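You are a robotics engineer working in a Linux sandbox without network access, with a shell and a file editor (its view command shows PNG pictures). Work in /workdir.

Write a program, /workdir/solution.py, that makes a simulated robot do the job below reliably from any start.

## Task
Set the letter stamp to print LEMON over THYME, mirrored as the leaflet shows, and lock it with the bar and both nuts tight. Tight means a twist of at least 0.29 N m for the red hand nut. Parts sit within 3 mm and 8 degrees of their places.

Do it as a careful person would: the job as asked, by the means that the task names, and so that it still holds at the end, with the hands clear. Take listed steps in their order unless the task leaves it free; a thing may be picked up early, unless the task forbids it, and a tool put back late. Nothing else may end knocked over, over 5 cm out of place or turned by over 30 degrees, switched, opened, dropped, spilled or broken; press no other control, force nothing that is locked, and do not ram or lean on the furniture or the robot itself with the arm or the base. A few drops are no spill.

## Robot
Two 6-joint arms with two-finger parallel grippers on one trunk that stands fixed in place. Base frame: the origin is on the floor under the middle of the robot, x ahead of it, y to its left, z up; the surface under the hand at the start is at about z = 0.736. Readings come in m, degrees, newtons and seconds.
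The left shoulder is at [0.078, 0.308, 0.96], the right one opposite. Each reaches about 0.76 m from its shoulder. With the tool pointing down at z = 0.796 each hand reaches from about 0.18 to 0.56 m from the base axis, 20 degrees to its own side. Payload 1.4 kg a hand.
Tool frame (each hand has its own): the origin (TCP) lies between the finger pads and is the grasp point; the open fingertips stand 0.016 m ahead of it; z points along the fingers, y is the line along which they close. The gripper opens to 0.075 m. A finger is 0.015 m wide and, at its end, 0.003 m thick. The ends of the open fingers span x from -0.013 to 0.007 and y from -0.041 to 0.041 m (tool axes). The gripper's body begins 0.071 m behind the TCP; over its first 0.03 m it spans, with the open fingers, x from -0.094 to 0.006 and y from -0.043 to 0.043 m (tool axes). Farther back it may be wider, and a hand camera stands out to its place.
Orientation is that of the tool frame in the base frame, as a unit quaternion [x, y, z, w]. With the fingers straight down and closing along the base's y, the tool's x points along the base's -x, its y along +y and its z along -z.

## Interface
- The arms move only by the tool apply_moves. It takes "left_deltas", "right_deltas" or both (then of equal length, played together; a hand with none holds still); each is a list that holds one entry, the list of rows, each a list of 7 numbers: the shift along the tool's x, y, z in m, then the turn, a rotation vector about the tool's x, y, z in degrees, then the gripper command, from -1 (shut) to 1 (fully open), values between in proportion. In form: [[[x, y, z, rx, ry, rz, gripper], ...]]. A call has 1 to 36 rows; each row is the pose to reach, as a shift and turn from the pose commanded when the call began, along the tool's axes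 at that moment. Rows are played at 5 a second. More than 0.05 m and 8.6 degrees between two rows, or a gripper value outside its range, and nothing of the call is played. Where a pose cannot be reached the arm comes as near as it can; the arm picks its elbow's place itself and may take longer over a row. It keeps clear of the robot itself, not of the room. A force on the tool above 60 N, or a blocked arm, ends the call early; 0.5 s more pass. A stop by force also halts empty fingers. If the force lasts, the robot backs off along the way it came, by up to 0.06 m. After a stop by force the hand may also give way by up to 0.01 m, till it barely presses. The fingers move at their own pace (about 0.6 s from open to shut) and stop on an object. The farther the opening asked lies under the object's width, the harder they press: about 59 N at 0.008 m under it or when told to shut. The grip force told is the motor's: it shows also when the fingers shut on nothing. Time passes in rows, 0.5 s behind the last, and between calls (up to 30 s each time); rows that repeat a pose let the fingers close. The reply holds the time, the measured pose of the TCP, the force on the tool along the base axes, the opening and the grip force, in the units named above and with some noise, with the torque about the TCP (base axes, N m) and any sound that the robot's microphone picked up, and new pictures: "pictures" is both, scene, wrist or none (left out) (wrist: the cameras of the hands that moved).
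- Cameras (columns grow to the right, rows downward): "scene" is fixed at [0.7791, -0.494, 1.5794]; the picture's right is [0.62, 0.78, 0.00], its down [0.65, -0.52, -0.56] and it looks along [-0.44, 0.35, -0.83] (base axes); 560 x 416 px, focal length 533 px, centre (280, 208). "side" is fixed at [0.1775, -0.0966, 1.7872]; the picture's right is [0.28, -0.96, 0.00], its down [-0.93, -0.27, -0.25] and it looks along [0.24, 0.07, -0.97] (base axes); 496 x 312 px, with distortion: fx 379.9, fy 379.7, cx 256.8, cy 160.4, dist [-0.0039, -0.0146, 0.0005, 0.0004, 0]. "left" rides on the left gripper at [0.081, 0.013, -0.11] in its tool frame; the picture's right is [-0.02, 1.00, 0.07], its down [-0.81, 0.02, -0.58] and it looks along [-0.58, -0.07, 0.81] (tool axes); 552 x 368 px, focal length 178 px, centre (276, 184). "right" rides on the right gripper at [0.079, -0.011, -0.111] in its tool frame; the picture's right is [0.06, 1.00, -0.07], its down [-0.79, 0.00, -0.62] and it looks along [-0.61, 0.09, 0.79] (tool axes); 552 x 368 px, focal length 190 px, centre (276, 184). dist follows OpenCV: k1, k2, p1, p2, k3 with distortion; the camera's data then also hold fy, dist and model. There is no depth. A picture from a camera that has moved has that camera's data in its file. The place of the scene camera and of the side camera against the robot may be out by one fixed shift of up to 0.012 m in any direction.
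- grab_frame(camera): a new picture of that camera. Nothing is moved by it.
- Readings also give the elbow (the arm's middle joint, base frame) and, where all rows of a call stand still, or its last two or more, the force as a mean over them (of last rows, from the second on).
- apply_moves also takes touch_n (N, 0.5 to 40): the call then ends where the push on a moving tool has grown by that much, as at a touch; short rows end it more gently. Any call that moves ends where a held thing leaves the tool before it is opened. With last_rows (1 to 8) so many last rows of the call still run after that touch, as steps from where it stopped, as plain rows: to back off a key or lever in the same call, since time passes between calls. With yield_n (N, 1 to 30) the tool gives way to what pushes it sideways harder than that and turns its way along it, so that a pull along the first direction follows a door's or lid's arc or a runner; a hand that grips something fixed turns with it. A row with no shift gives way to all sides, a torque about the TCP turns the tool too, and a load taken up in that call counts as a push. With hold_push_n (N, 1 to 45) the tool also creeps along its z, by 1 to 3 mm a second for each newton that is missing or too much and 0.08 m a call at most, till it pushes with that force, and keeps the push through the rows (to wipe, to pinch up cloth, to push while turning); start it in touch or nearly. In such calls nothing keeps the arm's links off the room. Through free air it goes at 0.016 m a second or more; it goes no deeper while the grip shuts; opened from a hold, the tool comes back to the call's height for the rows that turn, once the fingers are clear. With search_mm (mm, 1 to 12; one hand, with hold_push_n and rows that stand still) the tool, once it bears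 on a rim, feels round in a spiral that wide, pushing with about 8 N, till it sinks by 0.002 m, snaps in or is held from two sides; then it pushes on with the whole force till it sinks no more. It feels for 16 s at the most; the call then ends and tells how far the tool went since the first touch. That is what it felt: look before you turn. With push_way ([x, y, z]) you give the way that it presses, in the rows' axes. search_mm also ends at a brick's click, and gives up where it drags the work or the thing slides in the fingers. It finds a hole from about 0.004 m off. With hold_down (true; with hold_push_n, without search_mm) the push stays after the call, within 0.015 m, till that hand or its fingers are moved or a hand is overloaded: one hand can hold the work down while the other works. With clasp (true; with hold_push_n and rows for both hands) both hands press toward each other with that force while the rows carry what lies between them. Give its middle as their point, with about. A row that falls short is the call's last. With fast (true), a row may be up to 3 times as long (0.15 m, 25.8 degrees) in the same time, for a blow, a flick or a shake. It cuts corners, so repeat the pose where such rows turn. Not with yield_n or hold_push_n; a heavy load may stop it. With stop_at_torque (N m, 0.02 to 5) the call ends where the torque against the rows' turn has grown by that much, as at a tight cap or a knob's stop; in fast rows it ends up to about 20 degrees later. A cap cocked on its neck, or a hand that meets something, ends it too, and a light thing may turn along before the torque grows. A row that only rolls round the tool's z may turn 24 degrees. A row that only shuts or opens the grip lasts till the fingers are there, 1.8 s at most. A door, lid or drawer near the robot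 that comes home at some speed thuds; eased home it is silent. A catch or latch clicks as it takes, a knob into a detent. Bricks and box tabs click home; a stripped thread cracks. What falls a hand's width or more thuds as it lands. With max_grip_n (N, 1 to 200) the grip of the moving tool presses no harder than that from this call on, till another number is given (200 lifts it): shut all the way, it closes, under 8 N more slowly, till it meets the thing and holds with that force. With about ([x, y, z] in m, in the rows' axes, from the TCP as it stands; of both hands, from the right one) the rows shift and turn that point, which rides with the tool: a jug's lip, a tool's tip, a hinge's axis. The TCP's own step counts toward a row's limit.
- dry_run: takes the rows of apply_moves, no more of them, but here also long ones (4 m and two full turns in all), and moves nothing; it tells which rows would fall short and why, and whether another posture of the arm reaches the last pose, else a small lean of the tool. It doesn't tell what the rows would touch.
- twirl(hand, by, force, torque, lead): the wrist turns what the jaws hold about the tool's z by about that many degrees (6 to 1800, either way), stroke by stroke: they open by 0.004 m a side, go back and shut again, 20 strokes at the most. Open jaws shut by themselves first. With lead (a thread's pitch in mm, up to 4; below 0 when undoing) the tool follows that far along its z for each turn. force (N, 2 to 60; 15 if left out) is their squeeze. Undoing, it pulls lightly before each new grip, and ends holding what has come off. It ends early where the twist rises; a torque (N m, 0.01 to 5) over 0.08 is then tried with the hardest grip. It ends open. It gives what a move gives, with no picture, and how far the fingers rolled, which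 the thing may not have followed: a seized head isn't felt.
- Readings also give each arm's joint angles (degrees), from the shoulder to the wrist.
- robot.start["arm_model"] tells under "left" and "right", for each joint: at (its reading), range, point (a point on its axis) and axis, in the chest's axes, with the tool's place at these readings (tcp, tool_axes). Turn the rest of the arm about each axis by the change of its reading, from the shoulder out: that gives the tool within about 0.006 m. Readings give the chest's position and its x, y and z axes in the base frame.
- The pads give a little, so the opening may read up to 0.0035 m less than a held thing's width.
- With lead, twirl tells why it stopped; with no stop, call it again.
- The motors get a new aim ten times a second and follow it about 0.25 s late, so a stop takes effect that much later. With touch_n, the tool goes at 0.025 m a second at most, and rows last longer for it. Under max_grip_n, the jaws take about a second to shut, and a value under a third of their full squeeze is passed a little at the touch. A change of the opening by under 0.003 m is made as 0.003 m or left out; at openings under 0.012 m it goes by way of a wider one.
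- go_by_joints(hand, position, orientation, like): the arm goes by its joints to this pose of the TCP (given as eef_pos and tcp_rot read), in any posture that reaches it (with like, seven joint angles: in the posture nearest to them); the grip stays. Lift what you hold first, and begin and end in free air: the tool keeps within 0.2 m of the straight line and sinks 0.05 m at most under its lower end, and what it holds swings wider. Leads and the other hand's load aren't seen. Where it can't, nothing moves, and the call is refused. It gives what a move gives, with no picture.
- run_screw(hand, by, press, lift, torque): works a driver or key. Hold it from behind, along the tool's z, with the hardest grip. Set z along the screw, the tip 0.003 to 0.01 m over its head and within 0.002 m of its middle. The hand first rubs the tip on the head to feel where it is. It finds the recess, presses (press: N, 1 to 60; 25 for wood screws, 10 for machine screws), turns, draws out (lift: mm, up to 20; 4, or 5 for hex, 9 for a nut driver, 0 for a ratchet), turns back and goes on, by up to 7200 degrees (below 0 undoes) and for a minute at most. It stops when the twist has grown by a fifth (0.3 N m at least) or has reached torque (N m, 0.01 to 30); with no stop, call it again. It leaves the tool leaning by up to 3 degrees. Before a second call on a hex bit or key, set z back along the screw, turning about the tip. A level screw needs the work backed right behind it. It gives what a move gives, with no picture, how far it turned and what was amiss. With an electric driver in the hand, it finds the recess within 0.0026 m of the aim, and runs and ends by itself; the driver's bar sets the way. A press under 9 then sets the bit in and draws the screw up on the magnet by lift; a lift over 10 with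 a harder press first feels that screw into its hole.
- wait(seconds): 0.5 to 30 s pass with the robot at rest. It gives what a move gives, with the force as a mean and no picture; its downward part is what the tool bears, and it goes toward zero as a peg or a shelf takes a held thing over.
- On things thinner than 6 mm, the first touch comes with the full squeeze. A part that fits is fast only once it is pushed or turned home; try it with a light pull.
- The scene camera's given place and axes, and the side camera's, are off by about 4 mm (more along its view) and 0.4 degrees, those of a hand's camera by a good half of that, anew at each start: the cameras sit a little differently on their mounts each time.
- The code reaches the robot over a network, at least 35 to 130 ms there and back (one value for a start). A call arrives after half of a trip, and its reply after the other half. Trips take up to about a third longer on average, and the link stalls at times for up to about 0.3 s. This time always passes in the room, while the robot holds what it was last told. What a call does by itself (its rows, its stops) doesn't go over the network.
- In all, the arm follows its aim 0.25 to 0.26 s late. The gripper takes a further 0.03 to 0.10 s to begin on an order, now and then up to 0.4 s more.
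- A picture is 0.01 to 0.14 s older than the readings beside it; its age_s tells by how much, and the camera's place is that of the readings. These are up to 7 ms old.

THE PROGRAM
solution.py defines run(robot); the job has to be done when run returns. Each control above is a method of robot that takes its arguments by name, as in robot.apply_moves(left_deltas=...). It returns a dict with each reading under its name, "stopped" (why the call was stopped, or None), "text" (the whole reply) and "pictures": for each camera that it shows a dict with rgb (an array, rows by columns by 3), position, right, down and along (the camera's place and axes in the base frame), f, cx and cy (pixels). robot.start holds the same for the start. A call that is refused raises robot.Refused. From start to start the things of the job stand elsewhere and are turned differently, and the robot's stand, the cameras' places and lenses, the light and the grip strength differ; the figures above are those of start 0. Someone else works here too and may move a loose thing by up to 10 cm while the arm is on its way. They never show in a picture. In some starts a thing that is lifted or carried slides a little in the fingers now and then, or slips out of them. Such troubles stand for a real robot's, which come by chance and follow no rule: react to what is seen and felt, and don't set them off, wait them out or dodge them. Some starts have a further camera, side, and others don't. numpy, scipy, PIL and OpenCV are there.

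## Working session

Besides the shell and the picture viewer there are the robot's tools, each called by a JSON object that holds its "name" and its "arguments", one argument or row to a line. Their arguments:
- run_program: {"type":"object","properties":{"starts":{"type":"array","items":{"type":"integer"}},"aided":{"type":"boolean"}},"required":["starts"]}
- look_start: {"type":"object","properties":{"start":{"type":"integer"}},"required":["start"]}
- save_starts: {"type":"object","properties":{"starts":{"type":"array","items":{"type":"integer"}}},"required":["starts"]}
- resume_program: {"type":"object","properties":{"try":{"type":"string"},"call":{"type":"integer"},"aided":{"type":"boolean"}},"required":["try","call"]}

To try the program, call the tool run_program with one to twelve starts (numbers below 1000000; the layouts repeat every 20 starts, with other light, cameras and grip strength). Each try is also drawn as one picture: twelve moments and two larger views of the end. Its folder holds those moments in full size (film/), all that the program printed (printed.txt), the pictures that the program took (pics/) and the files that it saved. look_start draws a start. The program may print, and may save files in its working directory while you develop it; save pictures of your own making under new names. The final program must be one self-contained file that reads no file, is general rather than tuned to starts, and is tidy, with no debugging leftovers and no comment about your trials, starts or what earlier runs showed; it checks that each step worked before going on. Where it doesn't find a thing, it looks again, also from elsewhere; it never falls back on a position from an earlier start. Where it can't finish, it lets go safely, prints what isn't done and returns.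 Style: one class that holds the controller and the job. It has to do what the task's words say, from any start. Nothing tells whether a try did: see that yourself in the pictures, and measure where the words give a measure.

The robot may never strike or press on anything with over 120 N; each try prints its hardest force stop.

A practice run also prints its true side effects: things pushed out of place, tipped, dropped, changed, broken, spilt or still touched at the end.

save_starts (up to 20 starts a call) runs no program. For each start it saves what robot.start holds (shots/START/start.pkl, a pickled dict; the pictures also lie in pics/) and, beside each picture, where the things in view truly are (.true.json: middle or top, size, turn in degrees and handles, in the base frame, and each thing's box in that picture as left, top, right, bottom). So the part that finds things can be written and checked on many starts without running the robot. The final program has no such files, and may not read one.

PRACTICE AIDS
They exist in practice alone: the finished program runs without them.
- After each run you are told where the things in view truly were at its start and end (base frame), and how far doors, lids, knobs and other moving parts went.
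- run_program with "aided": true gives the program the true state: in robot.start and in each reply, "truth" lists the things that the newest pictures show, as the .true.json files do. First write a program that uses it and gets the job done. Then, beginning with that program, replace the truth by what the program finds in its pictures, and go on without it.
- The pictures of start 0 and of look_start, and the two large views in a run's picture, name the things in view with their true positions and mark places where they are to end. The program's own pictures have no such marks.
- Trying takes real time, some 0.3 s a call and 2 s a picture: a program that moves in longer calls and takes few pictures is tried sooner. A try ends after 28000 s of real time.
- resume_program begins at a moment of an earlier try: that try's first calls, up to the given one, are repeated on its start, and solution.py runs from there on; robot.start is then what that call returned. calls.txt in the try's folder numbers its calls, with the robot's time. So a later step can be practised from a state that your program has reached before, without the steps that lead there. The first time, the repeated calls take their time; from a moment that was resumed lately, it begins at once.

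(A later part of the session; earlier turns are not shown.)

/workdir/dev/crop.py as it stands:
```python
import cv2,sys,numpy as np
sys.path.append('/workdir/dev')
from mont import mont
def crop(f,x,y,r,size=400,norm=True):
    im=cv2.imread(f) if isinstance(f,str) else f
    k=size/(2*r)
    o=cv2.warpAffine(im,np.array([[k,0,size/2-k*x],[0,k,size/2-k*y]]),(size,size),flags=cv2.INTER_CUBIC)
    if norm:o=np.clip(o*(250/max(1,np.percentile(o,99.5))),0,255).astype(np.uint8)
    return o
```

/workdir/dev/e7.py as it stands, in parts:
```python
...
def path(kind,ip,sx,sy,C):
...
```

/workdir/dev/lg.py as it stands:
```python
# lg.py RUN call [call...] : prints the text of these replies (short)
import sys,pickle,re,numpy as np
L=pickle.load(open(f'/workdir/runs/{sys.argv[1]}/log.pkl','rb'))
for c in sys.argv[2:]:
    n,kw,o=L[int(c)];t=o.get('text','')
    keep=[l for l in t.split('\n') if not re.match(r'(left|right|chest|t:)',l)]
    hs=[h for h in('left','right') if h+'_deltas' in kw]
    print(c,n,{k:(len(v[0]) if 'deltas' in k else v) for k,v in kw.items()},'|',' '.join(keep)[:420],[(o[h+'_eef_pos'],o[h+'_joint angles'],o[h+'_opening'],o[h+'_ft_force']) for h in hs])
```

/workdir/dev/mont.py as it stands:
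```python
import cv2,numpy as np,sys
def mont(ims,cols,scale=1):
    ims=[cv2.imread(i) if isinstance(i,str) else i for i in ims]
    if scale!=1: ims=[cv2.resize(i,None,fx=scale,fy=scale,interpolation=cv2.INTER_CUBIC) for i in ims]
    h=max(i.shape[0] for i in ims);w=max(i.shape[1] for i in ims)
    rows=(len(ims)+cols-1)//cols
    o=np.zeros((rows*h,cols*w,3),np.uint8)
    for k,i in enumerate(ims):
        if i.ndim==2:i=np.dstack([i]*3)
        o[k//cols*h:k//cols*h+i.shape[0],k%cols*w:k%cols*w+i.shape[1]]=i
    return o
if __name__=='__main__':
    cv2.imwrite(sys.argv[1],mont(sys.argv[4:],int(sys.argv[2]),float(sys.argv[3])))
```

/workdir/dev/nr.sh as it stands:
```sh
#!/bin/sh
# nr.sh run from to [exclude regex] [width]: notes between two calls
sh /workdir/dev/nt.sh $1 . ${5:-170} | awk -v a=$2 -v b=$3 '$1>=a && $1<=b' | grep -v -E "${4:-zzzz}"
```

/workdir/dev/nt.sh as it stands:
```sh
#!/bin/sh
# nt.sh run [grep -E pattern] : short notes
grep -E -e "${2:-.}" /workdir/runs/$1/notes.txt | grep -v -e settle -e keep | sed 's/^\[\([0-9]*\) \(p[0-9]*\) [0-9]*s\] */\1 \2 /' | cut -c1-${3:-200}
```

```bash
cd /workdir; cat dev/pv.py | head -30; cat dev/base.py | head -60; ls runs/059_start513/pics | grep png | sed -n '33,42p' | tr '\n' ' '
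```

```text
# pv.py run mode n...   pictures by their number p..; mode f=full, c=crop round the fingers
import sys,glob,os;sys.path.append('/workdir/dev')
from crop import *
d='/workdir/runs/'+sys.argv[1];F=sorted(glob.glob(d+'/pics/*.png'),key=lambda f:int(os.path.basename(f).split('_')[0]));N=sorted({int(os.path.basename(f).split('_')[0]) for f in F});ims=[]
for n in sys.argv[3:]:
    f=[f for f in F if int(os.path.basename(f).split('_')[0])==N[int(n)]][0]
    im=cv2.imread(f) if sys.argv[2]=='f' else crop(f,276,165,{'c':55,'m':100}[sys.argv[2]],330)
    cv2.putText(im,n,(2,14),0,.5,(255,0,0),1);ims.append(im)
cv2.imwrite('/workdir/dev/a.png',mont(ims,min(len(ims),2 if sys.argv[2]=='f' else 4)))
import os;os.environ['OMP_NUM_THREADS']='1';os.environ['OPENBLAS_NUM_THREADS']='1'
import glob,pickle,sys,time
_s=''.join(open(_f).read() for _f in sorted(glob.glob('/workdir/src/p*.py')));open('/tmp/all.py','w').write(_s);exec(compile(_s,'/tmp/all.py','exec'))
sys.path.append('/workdir/dev')
from mont import mont
from crop import crop
cv2.setNumThreads(1)
np.set_printoptions(precision=2,suppress=True,linewidth=200)
def meas(o,h):
    T=shift(*o[h+'_eef_pos']);T[:3,:3]=Rotation.from_quat(o[h+'_tcp_rot']).as_matrix();return T
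def show(l,size=None,m=None):
    im=(255*(l/(m or np.percentile(l,99.5))).clip(0,1)**(1/2.2)).astype(np.uint8)[...,::-1]
    if size: k=size/max(im.shape);im=cv2.resize(im,None,fx=k,fy=k,interpolation=cv2.INTER_CUBIC)
    return np.ascontiguousarray(im)
def tname(t):
    n=t['name'];return 'stamp' if 'stamp block' in n else 'nut' if 'nut' in n else 'bar' if 'bar' in n else n[7].upper() if 'block' in n else 'mat'
def label(im,s): cv2.putText(im,s,(2,12),0,.42,(255,0,0),1);return im
class End(BaseException): pass
class Replay:
    class Refused(Exception): pass
    def __init__(s,d,stop=None):
        s.d=d if '/' in d else '/workdir/runs/'+d;s.log=pickle.load(open(s.d+'/log.pkl','rb'))[:stop];s.k=0;s.np=-1;s.N=sorted({int(os.path.basename(f).split('_')[0]) for f in glob.glob(s.d+'/pics/*.png')});s.start=s.next('start',{})
    def next(s,n,kw):
        if s.k>=len(s.log): raise End('log ended')
        m,k,o=s.log[s.k]
        if m!=n or set(k)!=set(kw) or k.get('camera')!=kw.get('camera'): raise End(f'diverged at {s.k}: {m} {list(k)} vs {n} {list(kw)}')
        s.k+=1;o=dict(o)
        if o['pictures']:
            s.np+=1;o['pictures']={c:dict(p,rgb=cv2.imread(f'{s.d}/pics/{s.N[s.np]:03d}_{c}.png')[...,::-1]) for c,p in o['pictures'].items()}
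        return o
    def __getattr__(s,n): return lambda **kw:s.next(n,kw)
QUIET=False
def note(*a):
    if not QUIET: print(*[np.round(x,2).tolist() if isinstance(x,(float,np.ndarray,np.floating)) else x for x in a])
def versus(*a): return ''
def keep(*a): pass
def snap(*a): pass
def restore(*a): return False
def seated(*a): return ''
def states(d):
    F=open(f'/workdir/runs/{d}/states.pkl','rb');S=[]
    try:
        while 1:S.append(pickle.load(F))
    except EOFError: return S
def at(d,call):
    """controller with the last state kept before that call, whose next robot call is number `call`"""
    J=StampSetter.__new__(StampSetter);vars(J).update([s for c,s in states(d) if c<call][-1]);R=J.robot=Replay(d)
    R.k=call;R.np=sum(bool(l[2]['pictures']) for l in R.log[:call])-1;J.reply=[l[2] for l in R.log[:call] if l[0]!='grab_frame'][-1];return J
def pic(d,p):
    """controller, view and truth at picture number p"""
    L=pickle.load(open(f'/workdir/runs/{d}/log.pkl','rb'));k=[k for k,l in enumerate(L) if l[2]['pictures']][p];J=at(d,k)
    return J,J.look(L[k][1]['camera']),L[k][2].get('truth')
def truepose(t): return shift(*t['centre'][:2],t['foot_top_z'][0])@turn(2,t['yaw'])
def pair(m,s='',size=300):
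    a,b,u=m.debug;k=np.percentile(a,99.5);ims=[]
    for x in (a,b*(0.3+0.7*u[...,None])):
        im=np.zeros((size,size,3),np.uint8);y=show(x,size,k)[:size,:size];im[:y.shape[0],:y.shape[1]]=y;ims.append(im)
    return label(np.hstack(ims),s)
064_right.png 066_right.png 068_right.png 071_right.png 073_right.png 075_right.png 079_left.png 082_left.png 085_left.png 088_left.png 
```

```bash
cd /workdir; sh dev/nr.sh 059_start503 520 800 "settle|touch" 190 | head -120
```

```text
521 p140 confirm bar [0.85 0.85] 0.95 0 1 [-1.2 0.22 0.06 -0 -0.02 -0.13]
526 p141 confirm bar [0.84 0.84] 0.93 0 0.99 [0.63 0.15 0.06 0 -0.01 0.01]
528 p141 grip 15.7 15.9 54.3 [0.32 0 -0.13]
530 p142 load 0.9 [-0.26 0.31 -0.01 0 0.09 0.08] 0 0.94
532 p143 load 0.93 [-0.78 0.09 -0.05 -0.02 0.04 -0.21] 0 0.8
539 p143 lifted -0.81 0.8 [0.08 -0.25]
543 p144 confirm bar [0.83 0.83] 0.93 0 1 [4.9 0.13 -0.04 0 0.03 0.41]
543 p144 berth 4.91 work [2.7] [0.39 -0.1] 90 from [0.51 -0.19] 8.61 right 135 [] 28
547 p146 stamp [0.61 0.61] 0.97 [0.63 0.24 -0.43 -0.1 0.63 -0.17]
549 p147 stamp [0.59 0.59] 0.95 [-0.66 1.8 -1.6 0.04 0.71 0.13]
554 p147 grip 4.8 4.91 53.8 [0.98 0 1.3]
555 p147 SETBACK the load slipped out
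555 p147 DROPPED stamp
557 p147 restated None [0 0 -0 0 0 0]
559 p147 restated None [-0.1 -0.11 2 0.34 -0.06 0.24]
561 p148 stamp [0.11 0.64] 1 [3.8 -20.4 0.95 0.14 0.21 -13.5]
561 p148 berth 4.67 work [2.7] [0.39 -0.1] 90 from [0.49 -0.18] 18.39 right 135 [] 28
565 p150 stamp [0.53 0.53 0.53] 0.96 [0.41 -0.91 -0.27 -0.82 0.25 -0.38]
567 p151 stamp [0.54 0.54 0.54] 0.95 [-0.44 1.3 -1.5 -1 0.54 0.23]
572 p151 grip 4.8 4.91 54.3 [-1.5 0 -0.44]
577 p151 lifted -0.31 0.2 [0.56 0.21]
581 p152 stamp [0.55 0.55 0.55] 0.95 [0.38 -0.92 0.71 -0.54 -0.13 0.42]
581 p152 plan bar right cost 1.36 take 1.3 grip 59 slack 0 tilt 13.96 direct
583 p153 confirm bar [0.88 0.88] 0.98 0 1 [-4 -0.51 -0.07 0.01 0.05 -0.07]
585 p154 confirm bar [0.88 0.88] 0.98 0 1 [-2.9 -0.13 -0.07 0.01 0.08 -0.04]
590 p155 confirm bar [0.88 0.87] 0.97 0 1 [2.6 0.52 0.05 0.03 0.05 -0.06]
592 p155 grip 15.4 15.9 53.6 [0.04 0 1.3]
594 p156 load 0.97 [1.2 0.64 -0.15 -0.09 0.17 -0.79] 0 0.97
596 p157 load 0.91 [-0.8 -0.26 0.2 0.02 0.03 -0.23] 0 0.9
596 p157 stamp [0.56 0.56] 0.52 [0.11 -1.1 0.99 0.74 -0.99 -0.05]
598 p158 stamp [0.5 0.49 0.49] 0.51 [-0.4 -0.3 1.7 0.44 -0.23 0.1]
602 p159 stamp [0.53 0.53 0.53] 0.52 [-0.9 -1.9 2.4 0.56 -0.63 -0.24]
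605 p159 tap [-1.4 0] -8.75 [1.7 0.27 25.4] 
606 p160 stamp [0.5 0.5 0.5] 0.54 [-1.1 0.52 1.3 0.53 -0.14 0.02]
606 p160 miss [0.29 0.57]
607 p160 lower 1.89 [1.9 -2 17.3 -0.67 9 0.44] [6.8 5.6 0.7] 
609 p160 lower 5.98 [-0.9 -0.52 0.01 -0.17 -0.46 0.13] [-4.1 -5 15.2] 
612 p160 lifted -1.11 -0.41 [1.7 1.4]
616 p161 stamp [0.36 0.35 0.36] 1 [-2.2 1.6 2.2 1.5 -1.1 -1.4]
630 p161 bar end -3.9
630 p161 FITTED [bar 0 0 32] 
633 p162 near nut 0.02 [[nut 0.75]]
633 p162 at 
633 p162 plan nut left cost 0.38 take 0.04 grip 15 slack 0 tilt 0 direct
637 p163 confirm nut [0 0.7] 0.78 0.86 1 [-11 1.1 0.01 0 0 0.13]
639 p164 confirm nut [0.79 0.79] 0.88 0.98 1 [-0.03 0.7 0.01 -0 -0 -0.09]
644 p165 confirm nut [0.79 0.8] 0.88 0.98 1 [0.79 -1.5 0.02 0 0 -0.48]
646 p165 grip 24 24.73 54.1 [-0.71 0 1.1]
648 p166 load 0.72 [-0.09 -0.45 -0.03 -0 0 -0] 0.67 0.81
650 p167 load 0.9 [0.43 -0.56 -0.04 -0 0.01 -0] 0.81 0.89
650 p167 stamp [0.71 0.71] 0.62 [-4 1.5 2.1 -0.11 0.21 -1.2]
652 p168 stamp [0.71 0.71] 0.61 [-1.3 1.9 2.2 -0.31 0.1 -0.18]
656 p169 stamp [0.73 0.72] 0.51 [0.68 -2.7 3.6 -0.52 0.3 0.05]
658 p169 tap [0 0] -2.57 [-1.1 -1.4 5.6] 
659 p170 stamp [0.7 0.7] 0.55 [-0.83 0.94 1.6 -0.37 0.5 0.07]
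659 p170 miss [2.3 -0.53]
660 p170 started 
663 p170 lifted -1.44 0.67 [-0 0.08]
665 p171 stamp [0.45 0.46 0.35] 0.94 [0.09 -1.3 4 -0.21 0.58 -0.33]
665 p171 red [0.07 0.11 0.17 0.33 0.75 0.95] 1
665 p171 letter not read None
667 p172 stamp [0.51 0.51 0.07] 0.92 [1 -0.89 3.3 -0.07 0.37 0.36]
667 p172 red [0.07 0.12 0.17 0.35 0.75 1.3] 1
667 p172 letter not read 0
669 p173 stamp [0.46 0.06 0.06] 1 [-1.9 -0.99 4.4 -0.8 0.59 -0.05]
669 p173 red [-0.01 -0 0 0.01 0.04 0.07] 1
669 p173 letter not read 70
671 p174 stamp [0.52 0.09 0.08] 0.85 [-0.72 0.59 4.4 -0.01 0.1 -0.36]
671 p174 red [-0 0 0.02 0.03 0.4 0.42] 1
671 p174 letter not read -70
673 p175 stamp [0.48 0.48 0.48] 0.97 [-0.14 -5 3.9 0.49 -0.13 0.13]
680 p175 SETBACK a part was not in its seat
680 p175 DROPPED nut
684 p176 stamp [0.52 0.52 0.18] 1 [4.1 6.7 2.4 -0.3 -0.29 -0.39]
684 p176 berth 3.09 work [7.1] [0.39 -0.1] 88.14 from [0.39 -0.1] 88.14 None 0 [nut] 32
686 p177 near nut 0.02 []
686 p177 near nut 0.14 []
688 p178 near nut 0.02 []
688 p178 near nut 0.14 []
691 p179 near nut 0.02 [[nut 0.77]]
691 p179 at 
691 p179 plan nut left cost 5.31 take 0.75 grip 33 slack 0 tilt 43.99 [0.32 0.03]
694 p180 confirm nut [0 0.7] 0.78 0.97 1 [0.17 -6.1 -0.77 -0.01 -0 0.01]
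696 p181 confirm nut [0.25 0.63] 0.69 0.89 1 [-0.8 -4.9 -1.9 -0.01 0 -0]
702 p182 confirm nut [0.54 0.54] 0.6 0.4 1 [0.25 0.78 0.42 0 -0 0]
706 p182 grip 0 24.73 31.2 [-0.43 0 0.25]
708 p182 SETBACK the grip missed
712 p183 stamp [0.51 0.23 0.19] 1 [-0.3 0.23 2.6 -0.28 -0.37 0.12]
712 p183 berth 5.09 work [9.1] [0.39 -0.11] 88.26 from [0.39 -0.11] 88.26 None 0 [] 32
715 p184 near nut 0.02 []
715 p184 near nut 0.14 [[nut 0.8]]
715 p184 at 
718 p185 near nut 0.02 [[nut 0.8]]
718 p185 at 
718 p185 plan nut left cost 6.15 take 1.59 grip 33 slack 0 tilt 43.99 [0.32 0.03]
720 p186 confirm nut [0.25 0.67] 0.74 0.99 1 [-0.58 -8.5 -1.1 -0.01 0 -0.01]
722 p187 confirm nut [0.6 0.66] 0.73 0.62 1 [0.96 -1.9 -0.75 -0.01 0 -0.01]
727 p188 confirm nut [0.63 0.72] 0.8 0.88 1 [1.9 -2 -1 -0 -0 0.01]
729 p188 grip 22.7 24.73 54.1 [0.05 0 -0.61]
731 p189 load 0.77 [-0.18 -0.04 0.03 -0 0.02 0] 0.61 0.79
733 p190 load 0.72 [-0.05 0.1 0.02 0 -0 -0] 0.43 0.6
740 p190 lifted 0.01 0.38 [0.39 0.04]
744 p191 confirm nut [0 0.78] 0.87 0.99 1 [-0.88 9.7 1.2 -0.01 0.01 -0.11]
744 p191 berth 1.09 work [5.1] [0.39 -0.11] 88.26 from [0.39 -0.11] 88.26 None 0 [] 32
744 p191 plan nut right cost 0 take 0 grip 15 slack 0 tilt 0.72 direct
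747 p192 confirm nut [0.2 0.75] 0.84 0.97 1 [-0.79 6.5 0.04 0.01 0.01 -1.2]
749 p193 confirm nut [0.78 0.78] 0.87 0.99 1 [-0.81 0.69 0 0.01 0.01 -0.86]
754 p194 confirm nut [0.76 0.77] 0.86 0.99 1 [1.1 -0.97 0.01 0.01 0 -0.59]
756 p194 grip 24 24.73 54.2 [-0.07 0 -0.52]
758 p195 load 0.81 [-0.24 0.48 -0.04 0.01 -0 -0] 0.86 0.95
760 p196 load 0.73 [-0.21 -0.26 0.01 -0 0 0] 0.71 0.8
760 p196 stamp [0.43 0.43 0.13] 0.97 [1.2 -0.57 2.1 -0.29 0.02 0.05]
762 p197 stamp [0.4 0.4 0.15] 0.96 [0.8 0.07 1.8 -0.62 -0.1 0.05]
766 p198 stamp [0.39 0.39 0.09] 0.95 [1.6 -0.15 2.6 -0.66 -0.24 0.16]
769 p198 tap [0 0] -4.86 [0.27 -2.4 3.8] 
770 p199 stamp [0.36 0.36 0.11] 0.94 [-0.51 -0.69 1.2 -0.43 -0.03 -0.16]
770 p199 miss [2.4 0.2]
771 p199 started 
774 p199 lifted -0.79 -2.08 [0.99 0.62]
777 p200 stamp [0.39 0.21] 0.99 [0.89 -0.89 1.7 -0.9 -0.33 0]
```

```bash
cd /workdir; python dev/pv.py 059_start513 f 35 36 203 233; cp dev/a.png dev/b.png; python dev/pv.py 059_start503 m 146 148 152 157 159 160 161 167
```

```text
(no output)
```

View /workdir/dev/b.png

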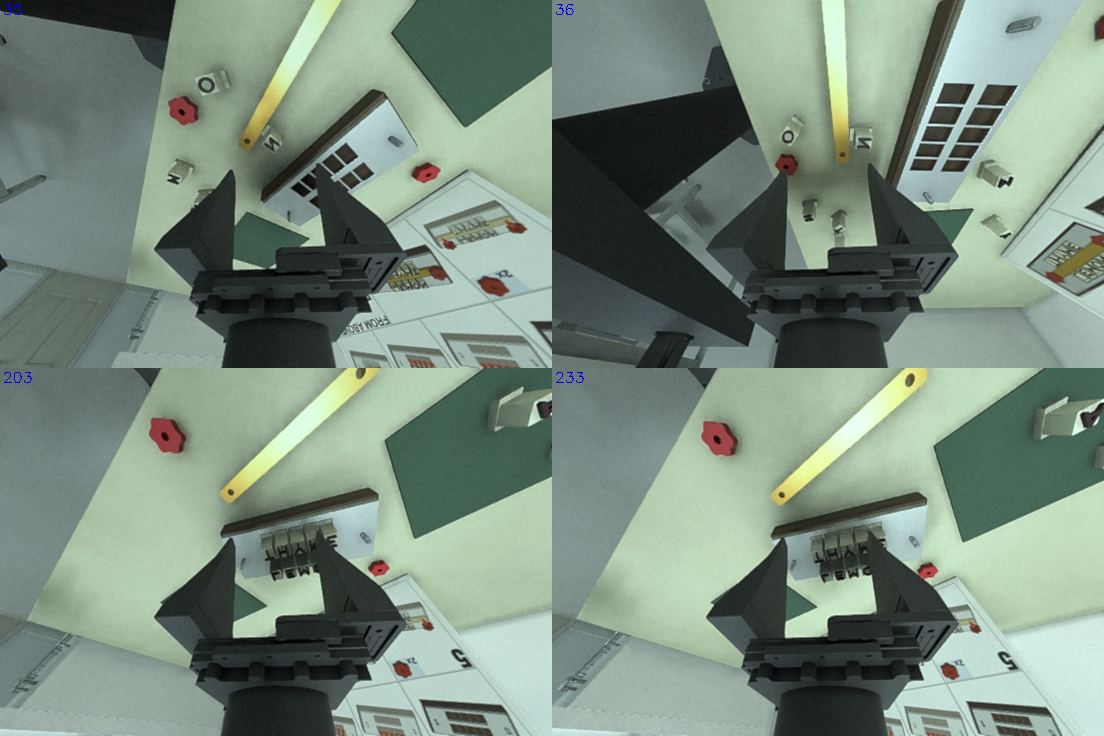

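View /workdir/dev/a.png

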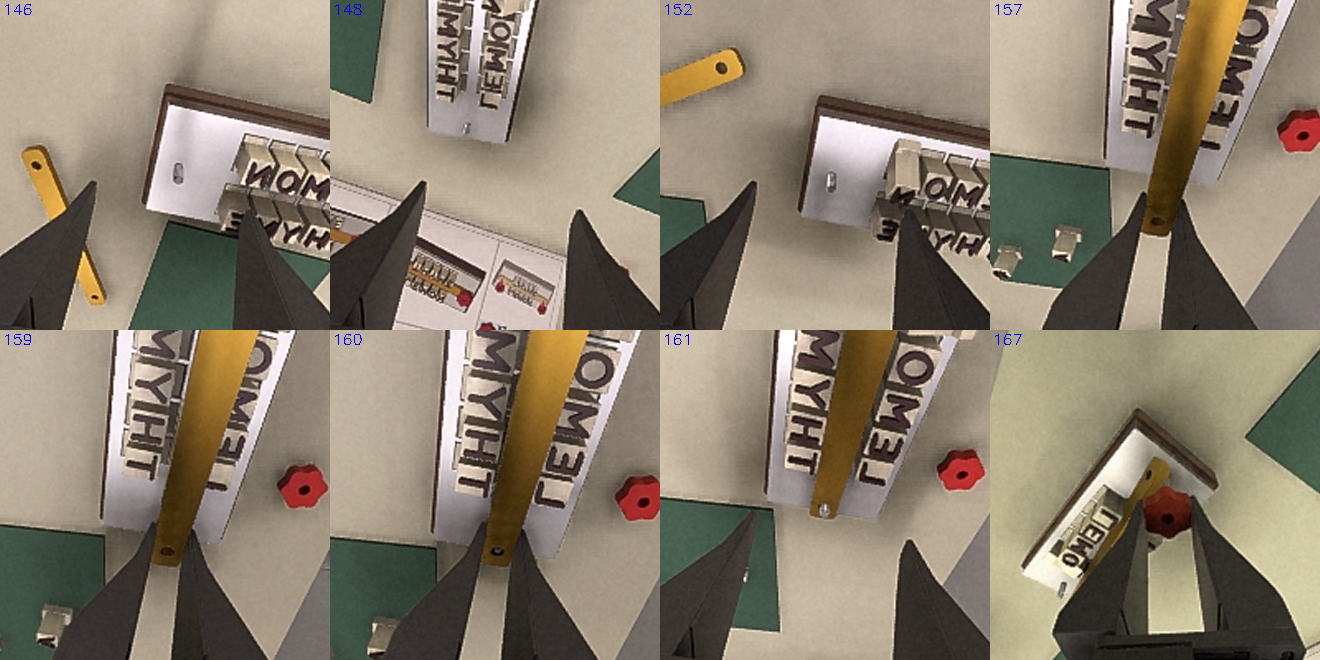

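```bash
cd /workdir; python dev/pv.py 059_start503 f 147 148 150 152; sh dev/nt.sh 059_start503 'berth' 200 | cut -c1-170 | head -8; echo; sh dev/nt.sh 059_start511 '.' 190 | grep -v "settle" | awk '/FITTED .Y/{f=1} f' | head -50; python dev/lg.py 059_start503 553 558 2>/dev/null | cut -c1-400 | head -30
```

```text
65 p34 berth 13.63 work [17.6] [0.53 -0.19] 10.57 from [0.53 -0.19] 10.57 None 0 [] 21.54
515 p137 berth 7.71 work [2.7] [0.39 -0.1] 90 from [0.51 -0.19] 8.61 right 135 [bar] 28
517 p138 berth 7.71 work [2.7] [0.39 -0.1] 90 from [0.51 -0.19] 8.61 right 135 [bar] 28
543 p144 berth 4.91 work [2.7] [0.39 -0.1] 90 from [0.51 -0.19] 8.61 right 135 [] 28
561 p148 berth 4.67 work [2.7] [0.39 -0.1] 90 from [0.49 -0.18] 18.39 right 135 [] 28
684 p176 berth 3.09 work [7.1] [0.39 -0.1] 88.14 from [0.39 -0.1] 88.14 None 0 [nut] 32
712 p183 berth 5.09 work [9.1] [0.39 -0.11] 88.26 from [0.39 -0.11] 88.26 None 0 [] 32
744 p191 berth 1.09 work [5.1] [0.39 -0.11] 88.26 from [0.39 -0.11] 88.26 None 0 [] 32

468 p123 FITTED [Y 0 -17 24] 
471 p124 near E 0.02 [[E 0.56]]
471 p124 at 
473 p125 near A 0.02 [[A 0.88]]
473 p125 at 
475 p126 near R 0.02 [[R 0.47]]
475 p126 at 
477 p127 near ? 0.02 []
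479 p128 near ? 0.02 []
481 p129 near ? 0.02 []
483 p130 near ? 0.02 []
486 p131 near ? 0.02 []
488 p132 near ? 0.02 []
490 p133 near ? 0.02 []
494 p134 near ? 0.02 []
497 p135 near ? 0.02 []
499 p136 near ? 0.02 []
501 p137 near ? 0.02 []
503 p138 near ? 0.02 []
506 p139 near ? 0.02 []
509 p140 near ? 0.02 []
511 p141 near ? 0.02 []
513 p142 near ? 0.02 []
515 p143 near ? 0.02 []
518 p144 near ? 0.02 []
520 p145 near ? 0.02 []
522 p146 near ? 0.02 []
524 p147 near ? 0.02 []
528 p148 near ? 0.02 []
530 p149 near ? 0.02 []
532 p150 near ? 0.02 []
594 p179 near A 0.02 [[A 0.78]]
594 p179 at 
596 p180 near R 0.02 []
596 p180 near R 0.14 []
598 p181 near R 0.02 [[R 0.47]]
598 p181 at 
601 p182 near ? 0.02 []
603 p183 near ? 0.02 []
605 p184 near ? 0.02 []
608 p185 near ? 0.02 []
610 p186 near ? 0.02 []
613 p187 near ? 0.02 []
616 p188 near ? 0.02 []
618 p189 near ? 0.02 []
620 p190 near ? 0.02 []
622 p191 near ? 0.02 []
624 p192 near ? 0.02 []
626 p193 near ? 0.02 []
628 p194 near ? 0.02 []
553 apply_moves {'right_deltas': 3, 'fast': True} |  [([0.4387, -0.2007, 0.7821], [8.7, 39.4, 0.0, 98.4, 43.6, 90.9, 88.0], 0.0208, [6.6, -0.1, -2.5])]
558 apply_moves {'left_deltas': 3, 'fast': True} |  [([0.282, 0.3444, 0.9431], [-7.8, -2.7, 0.0, 115.3, 64.4, 92.3, -8.9], 0.0749, [2.1, -1.2, -2.0])]
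```

View /workdir/dev/a.png

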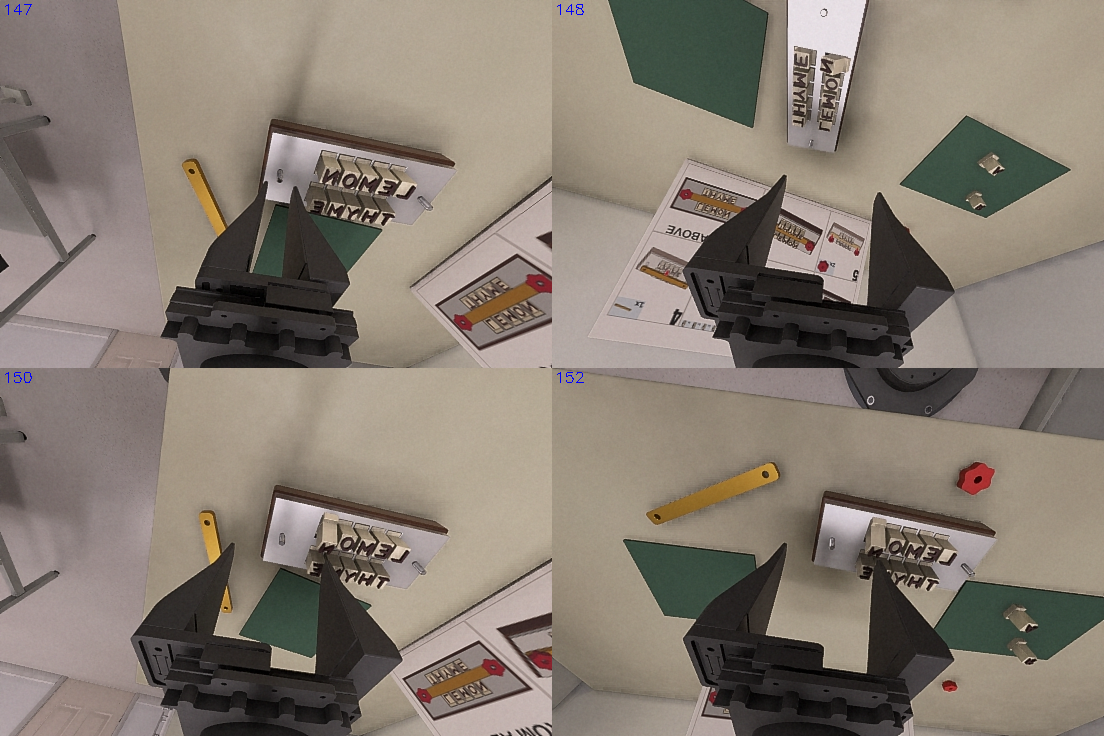

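```bash
cd /workdir; sh dev/nt.sh 059_start511 'things|berth|rake|plan|near M|FITTED|confirm M' 330 | head -50; for r in $(ls runs | grep -E "^05[2459]"); do sh dev/nt.sh $r 'berth|FITTED' 200 | awk -v r=$r '/FITTED/{n++} /FITTED .bar/{b=1} /berth/ && n>0 && !b && !/None/ && /\[\] [0-9.]*$/ {print r, n, $0}' | cut -c1-150; done
```

```text
65 p34 things stamp:3.51 bar:2.48 A:2.11 H:2.08 Y:1.84 nut:1.72 nut:1.54 T:1.40 L:1.32 M:0.98 R:0.84 N:0.81 O:0.64 E:0.58 E:0.50 M:0.21 ?:0.00 ?:0.00 ?:0.00 ?:0.00 ?:0.00 ?:0.00 ?:0.00 ?:0.00 ?:0.00 ?:0.00 ?:0.00 ?:0.00 ?:0.00 ?:0.00 ?:0.00 ?:0.00 ?:0.00 ?:0.00 ?:0.00 ?:0.00 ?:0.00 37
65 p34 berth 13.21 work [11.1] [0.41 -0.11] -60 from [0.46 -0.18] -40.28 right 44 [] 23.32
87 p38 berth 7.08 work [11.1] [0.41 -0.11] -59.96 from [0.41 -0.11] -59.96 None 0 [bar] 26.83
89 p39 plan L right cost 0.38 take 0.03 grip 14 slack 0 tilt 10 direct
123 p46 FITTED [L 33 17 24] 
125 p47 plan E right cost 0.11 take 0.01 grip 67 slack 0 tilt 0.02 direct
160 p54 FITTED [E 16.5 17 24] 
162 p55 near M 0.02 [[M 0.79]]
162 p55 plan M right cost 5.25 take 0.67 grip 71 slack 0 tilt 40 [0.52 -0.21]
164 p56 confirm M [0.17 0.77] 0.83 0.93 1 [3 -2.9 -0.17 0 0 -0.05]
166 p57 confirm M [0.28 0.73] 0.82 0.9 1 [3.6 -2.8 -0.76 0.02 0.01 0.05]
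174 p58 confirm M [0.33 0.63] 0.85 0.74 1 [-2.5 2.4 0.91 -0 -0 -0.01]
191 p61 confirm M [-0] 0 -0.46 1 [-0.9 0.15 0.06 0 0 0]
193 p62 near M 0.02 []
193 p62 near M 0.14 []
195 p63 near M 0.02 []
195 p63 near M 0.14 []
197 p64 near M 0.02 [[M 0.82]]
197 p64 plan M right cost 5.09 take 0.53 grip 98 slack 0 tilt 40 [0.32 0.1]
199 p65 confirm M [0.51 0.61] 0.7 0.87 1 [-0.54 1.3 -0.05 -0 -0 -0.01]
201 p66 confirm M [0.54 0.64] 0.77 0.82 1 [-0.38 2.6 -0.56 -0 0.01 0.02]
208 p67 confirm M [0.52 0.65] 0.76 0.85 1 [0.93 -3 1 0 -0.01 -0.01]
224 p70 confirm M [0.21 0.81] 0.86 0.95 1 [-1.5 4.9 -0.15 0 0 -0.03]
224 p70 plan M right cost 0.09 take 0 grip 67 slack 0 tilt 0.3 direct
226 p71 confirm M [0.01 0.81] 0.84 0.96 1 [2 -11.7 -0.06 0 -0 0.11]
228 p72 confirm M [0.76 0.75] 0.83 0.92 1 [0.92 0.35 -0 0 0 0.03]
234 p73 confirm M [0.57 0.63] 0.73 0.86 1 [-2.3 -0.74 0.02 0 -0.01 0.11]
258 p77 FITTED [M 0 17 24] 
261 p78 plan O left cost 1.69 take 0.36 grip 14 slack 0 tilt 10.01 direct
296 p85 FITTED [O -16.5 17 24] 
298 p86 plan N left cost 0.41 take 0.04 grip 14 slack 0 tilt 9.99 direct
331 p93 FITTED [N -33 17 24] 
333 p94 plan T left cost 4.34 take 0.12 grip 42 slack 0 tilt 20 [0.32 0.1]
360 p100 plan T right cost 0.1 take 0 grip 67 slack 0 tilt 0.37 direct
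395 p107 FITTED [T 33 -17 24] 
397 p108 plan H right cost 0.1 take 0.01 grip 67 slack 0 tilt 0.01 direct
429 p115 FITTED [H 16.5 -17 24] 
431 p116 plan Y right cost 0.73 take 0.12 grip 15 slack 0 tilt 19.99 direct
468 p123 FITTED [Y 0 -17 24] 
052_start368 10 575 p151 berth 3.36 work [2.4] [0.39 -0.09] 100 from [0.5 -0.1] 99.12 right 136 [] 32
052_start422 10 581 p157 berth 6.97 work [4.9] [0.43 0.07] 70 from [0.59 0.15] -4.83 left 135 [] 0
052_start427 10 525 p137 berth 6.36 work [4.7] [0.45 -0.05] 100 from [0.52 -0.11] 82.81 right 135 [] 16.97
052_start428 10 556 p149 berth 4.35 work [3.4] [0.39 -0.09] 100 from [0.5 -0.1] 98.81 right 136 [] 28
052_start436 10 620 p161 berth 4.65 work [1.8] [0.44 -0.06] -70 from [0.45 -0.09] -0.78 right 44 [] 20
052_start438 10 476 p132 berth 4.51 work [3.7] [0.4 -0.07] 100 from [0.49 -0.07] 96.02 right 136 [] 40
054_start441 10 554 p147 berth 3.2 work [1.8] [0.4 -0.11] 100 from [0.51 -0.15] 93.43 right 135 [] 24
054_start443 10 541 p144 berth 5.1 work [2.6] [0.4 -0.1] 110 from [0.52 -0.19] 10.53 right 135 [] 23.32
054_start444 10 592 p151 berth 3.54 work [2.2] [0.39 -0.09] 100 from [0.5 -0.19] 127.44 right 317 [] 20
054_start445 10 596 p160 berth 2.95 work [2.2] [0.31 -0.16] -80 from [0.39 -0.19] -92.92 right 44 [] 28.28
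054_start446 10 579 p158 berth 4.64 work [2.6] [0.41 -0.09] -70 from [0.56 -0.01] 3.43 right 46 [] 21.54
054_start448 10 599 p160 berth 6.17 work [3.9] [0.42 -0.08] 90 from [0.5 -0.12] 104.16 right 136 [] 24
054_start454 10 646 p168 berth 6.78 work [4.7] [0.42 -0.07] -70 from [0.55 -0.12] 12.21 right 44 [] 4
055_start445 10 574 p154 berth 3.34 work [2.5] [0.31 -0.16] -70 from [0.39 -0.19] -91.98 right 44 [] 29.12
055_start465 10 584 p154 berth 2.73 work [1.7] [0.32 -0.16] -80 from [0.39 -0.16] -88.35 right 44 [] 24
059_start503 10 543 p144 berth 4.91 work [2.7] [0.39 -0.1] 90 from [0.51 -0.19] 8.61 right 135 [] 28
059_start503 10 561 p148 berth 4.67 work [2.7] [0.39 -0.1] 90 from [0.49 -0.18] 18.39 right 135 [] 28
059_start513 10 625 p170 berth 20.25 work [16.5] [0.5 0.06] -110 from [0.55 0.05] -95.89 left 47 [] 18.17
059_start514 10 640 p170 berth 5.26 work [3] [0.42 -0.08] -70 from [0.53 -0.13] 18.46 right 44 [] 16
059_start516 10 617 p160 berth 3.27 work [1.6] [0.35 -0.13] -70 from [0.47 -0.09] -3.23 right 44 [] 48
059_start518 10 486 p132 berth 5.66 work [4.7] [0.41 -0.05] 90 from [0.51 -0.05] 89.34 right 136 [] 28
```

View /workdir/runs/059_start511/film.png

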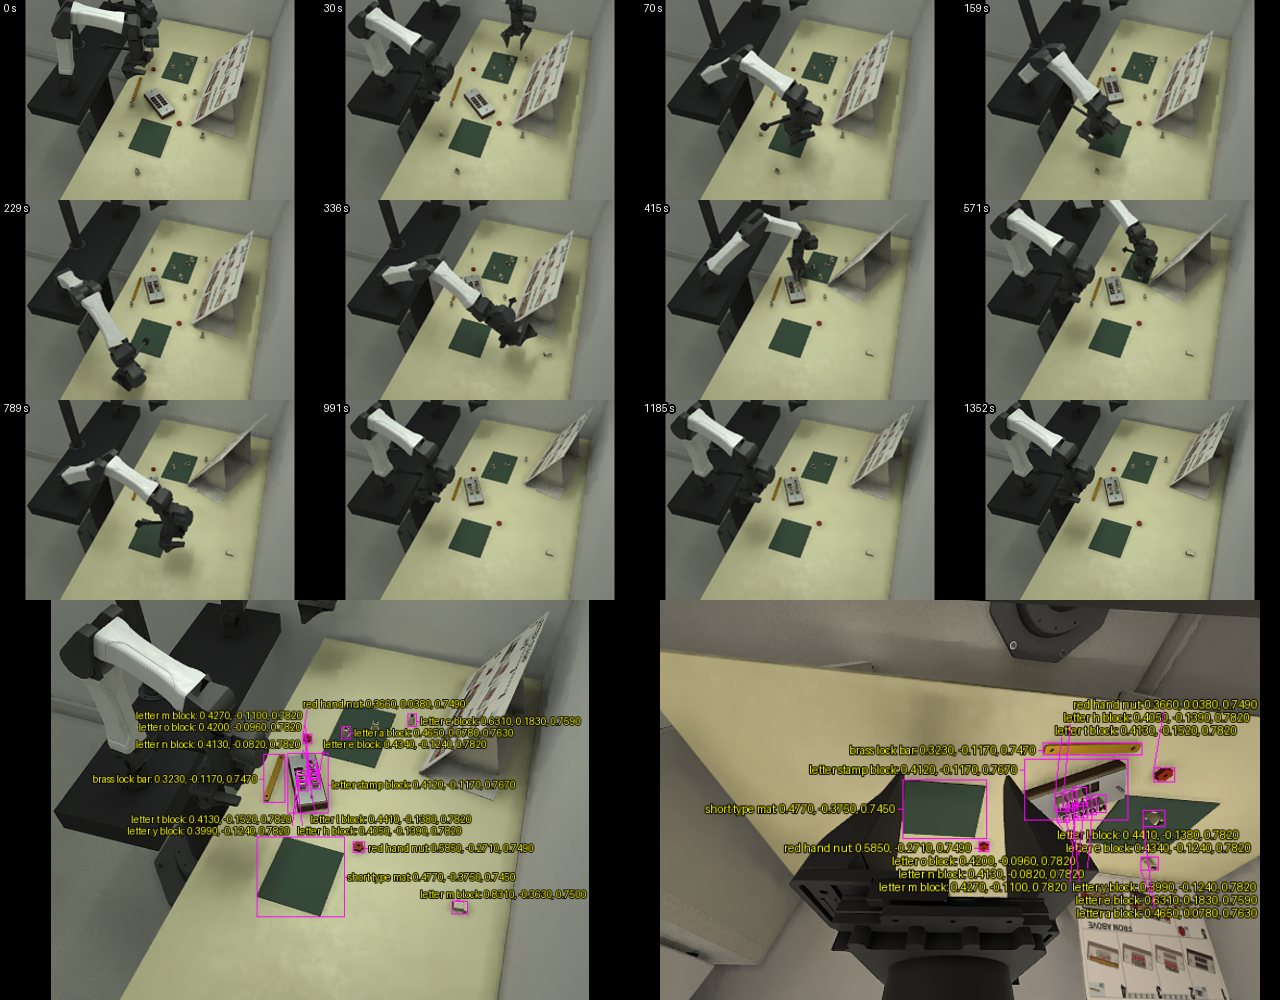

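```bash
cd /workdir; sh dev/nr.sh 059_start511 160 226 zzz 150 | sed 's/ dq .*//' ; python dev/pv.py 059_start511 m 55 56 58 59 60 61 64 65 66 67 68 69; cat dev/lg.py
```

```text
160 p54 stamp [0.77 0.77] 1 [2.4 2.8 0.3 -0.83 -0.08 -0.42]
160 p54 FITTED [E 16.5 17 24] 
162 p55 near M 0.02 [[M 0.79]]
162 p55 at 
162 p55 plan M right cost 5.25 take 0.67 grip 71 slack 0 tilt 40 [0.52 -0.21]
164 p56 confirm M [0.17 0.77] 0.83 0.93 1 [3 -2.9 -0.17 0 0 -0.05]
166 p57 confirm M [0.28 0.73] 0.82 0.9 1 [3.6 -2.8 -0.76 0.02 0.01 0.05]
171 p57 touch -3.51 pressed 1.49 [0.6 0 3.6]
172 p57 touch -3.88 pressed 5.12 [-1.2 0 5.4]
174 p58 confirm M [0.33 0.63] 0.85 0.74 1 [-2.5 2.4 0.91 -0 -0 -0.01]
178 p58 grip 14.4 14.89 54.9 [-3.3 0 -1.5]
180 p59 load 0.83 [3.3 -0.42 0.09 0.01 0 -0.02] 0.89 0.64
182 p60 load 0.63 [-0.08 0.02 -0.21 0 0 -0.01] 0.93 0.91
184 p60 touch -1.55 pressed 3.45 [0 -1.2 5.4]
187 p60 lifted -1.41 -0.22 [0.14 0.51]
191 p61 confirm M [-0] 0 -0.46 1 [-0.9 0.15 0.06 0 0 0]
193 p62 near M 0.02 []
193 p62 near M 0.14 []
195 p63 near M 0.02 []
195 p63 near M 0.14 []
197 p64 near M 0.02 [[M 0.82]]
197 p64 at 
197 p64 plan M right cost 5.09 take 0.53 grip 98 slack 0 tilt 40 [0.32 0.1]
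199 p65 confirm M [0.51 0.61] 0.7 0.87 1 [-0.54 1.3 -0.05 -0 -0 -0.01]
201 p66 confirm M [0.54 0.64] 0.77 0.82 1 [-0.38 2.6 -0.56 -0 0.01 0.02]
204 p66 touch -4.27 pressed 0.73 [0.9 -1.4 4.2]
205 p66 touch -6.06 pressed 2.94 [-6.3 0.2 3.8]
206 p66 touch -6.43 pressed 6.57 [2.7 -0.7 10.3]
208 p67 confirm M [0.52 0.65] 0.76 0.85 1 [0.93 -3 1 0 -0.01 -0.01]
210 p67 grip 11.8 12.82 53.9 [1.1 0 0.49]
212 p68 load 0.91 [-0.8 0.01 -0.12 0.01 0.01 -0.01] 0.93 0.89
214 p69 load 0.86 [0.04 0.08 -0.09 0.01 -0 -0.01] 0.91 0.83
216 p69 touch -2.78 pressed 2.22 [-3.3 -4.7 3.3]
217 p69 touch -2.79 pressed 6.21 [0.7 -0.5 6.5]
220 p69 lifted 0.2 0.51 [-1.8 -1.6]
224 p70 confirm M [0.21 0.81] 0.86 0.95 1 [-1.5 4.9 -0.15 0 0 -0.03]
224 p70 plan M right cost 0.09 take 0 grip 67 slack 0 tilt 0.3 direct
226 p71 confirm M [0.01 0.81] 0.84 0.96 1 [2 -11.7 -0.06 0 -0 0.11]
# lg.py RUN call [call...] : prints the text of these replies (short)
import sys,pickle,re,numpy as np
L=pickle.load(open(f'/workdir/runs/{sys.argv[1]}/log.pkl','rb'))
for c in sys.argv[2:]:
    n,kw,o=L[int(c)];t=o.get('text','')
    keep=[l for l in t.split('\n') if not re.match(r'(left|right|chest|t:)',l)]
    hs=[h for h in('left','right') if h+'_deltas' in kw]
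    print(c,n,{k:(len(v[0]) if 'deltas' in k else v) for k,v in kw.items()},'|',' '.join(keep)[:420],[(o[h+'_eef_pos'],o[h+'_joint angles'],o[h+'_opening'],o[h+'_ft_force']) for h in hs])
```

View /workdir/dev/a.png

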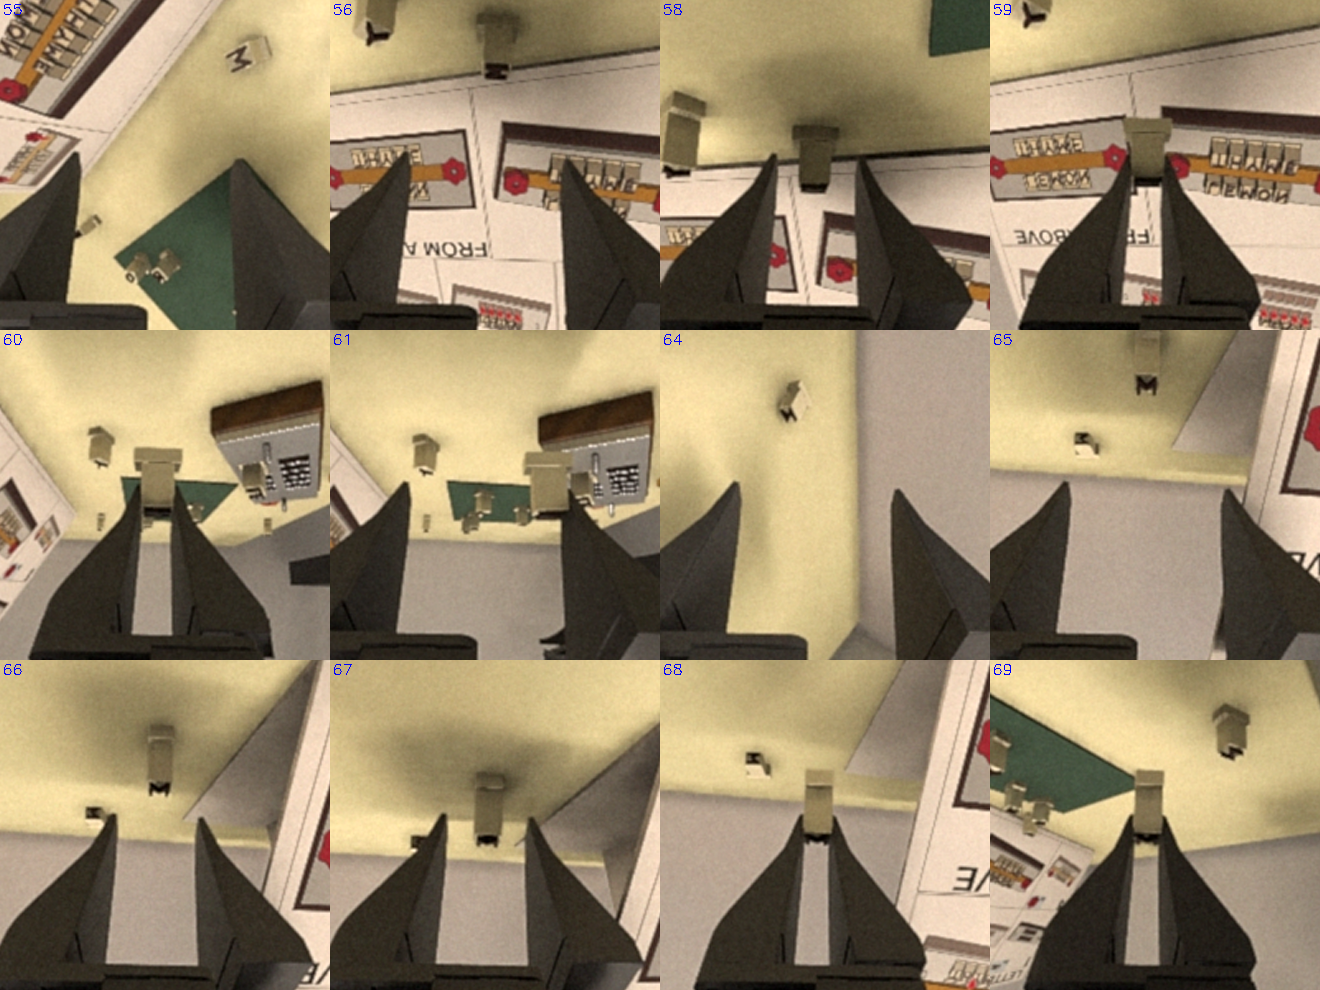

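```bash
cd /workdir; ls runs/059_start511/film; python - <<'E'
import cv2,glob,numpy as np,sys
sys.path.append('dev');from mont import mont
ims=[]
for d in sorted(glob.glob('runs/05[479]_*')):
    F=sorted(glob.glob(d+'/film/*.png'))
    F=[f for f in F if cv2.imread(f).shape==cv2.imread(F[0]).shape][:12]
    a,b=cv2.imread(F[0],0),cv2.imread(F[-1],0);im=np.dstack([a,a,b]);im=cv2.resize(im,(230,170),interpolation=cv2.INTER_AREA)
    cv2.putText(im,d[-3:],(2,12),0,.45,(0,255,255),1);ims.append(im)
cv2.imwrite('dev/a.png',mont(ims,6))
E
```

```text
00_0s.png
01_30s.png
02_70s.png
03_159s.png
04_229s.png
05_336s.png
06_415s.png
07_571s.png
08_789s.png
09_991s.png
10_1185s.png
11_1352s.png
```

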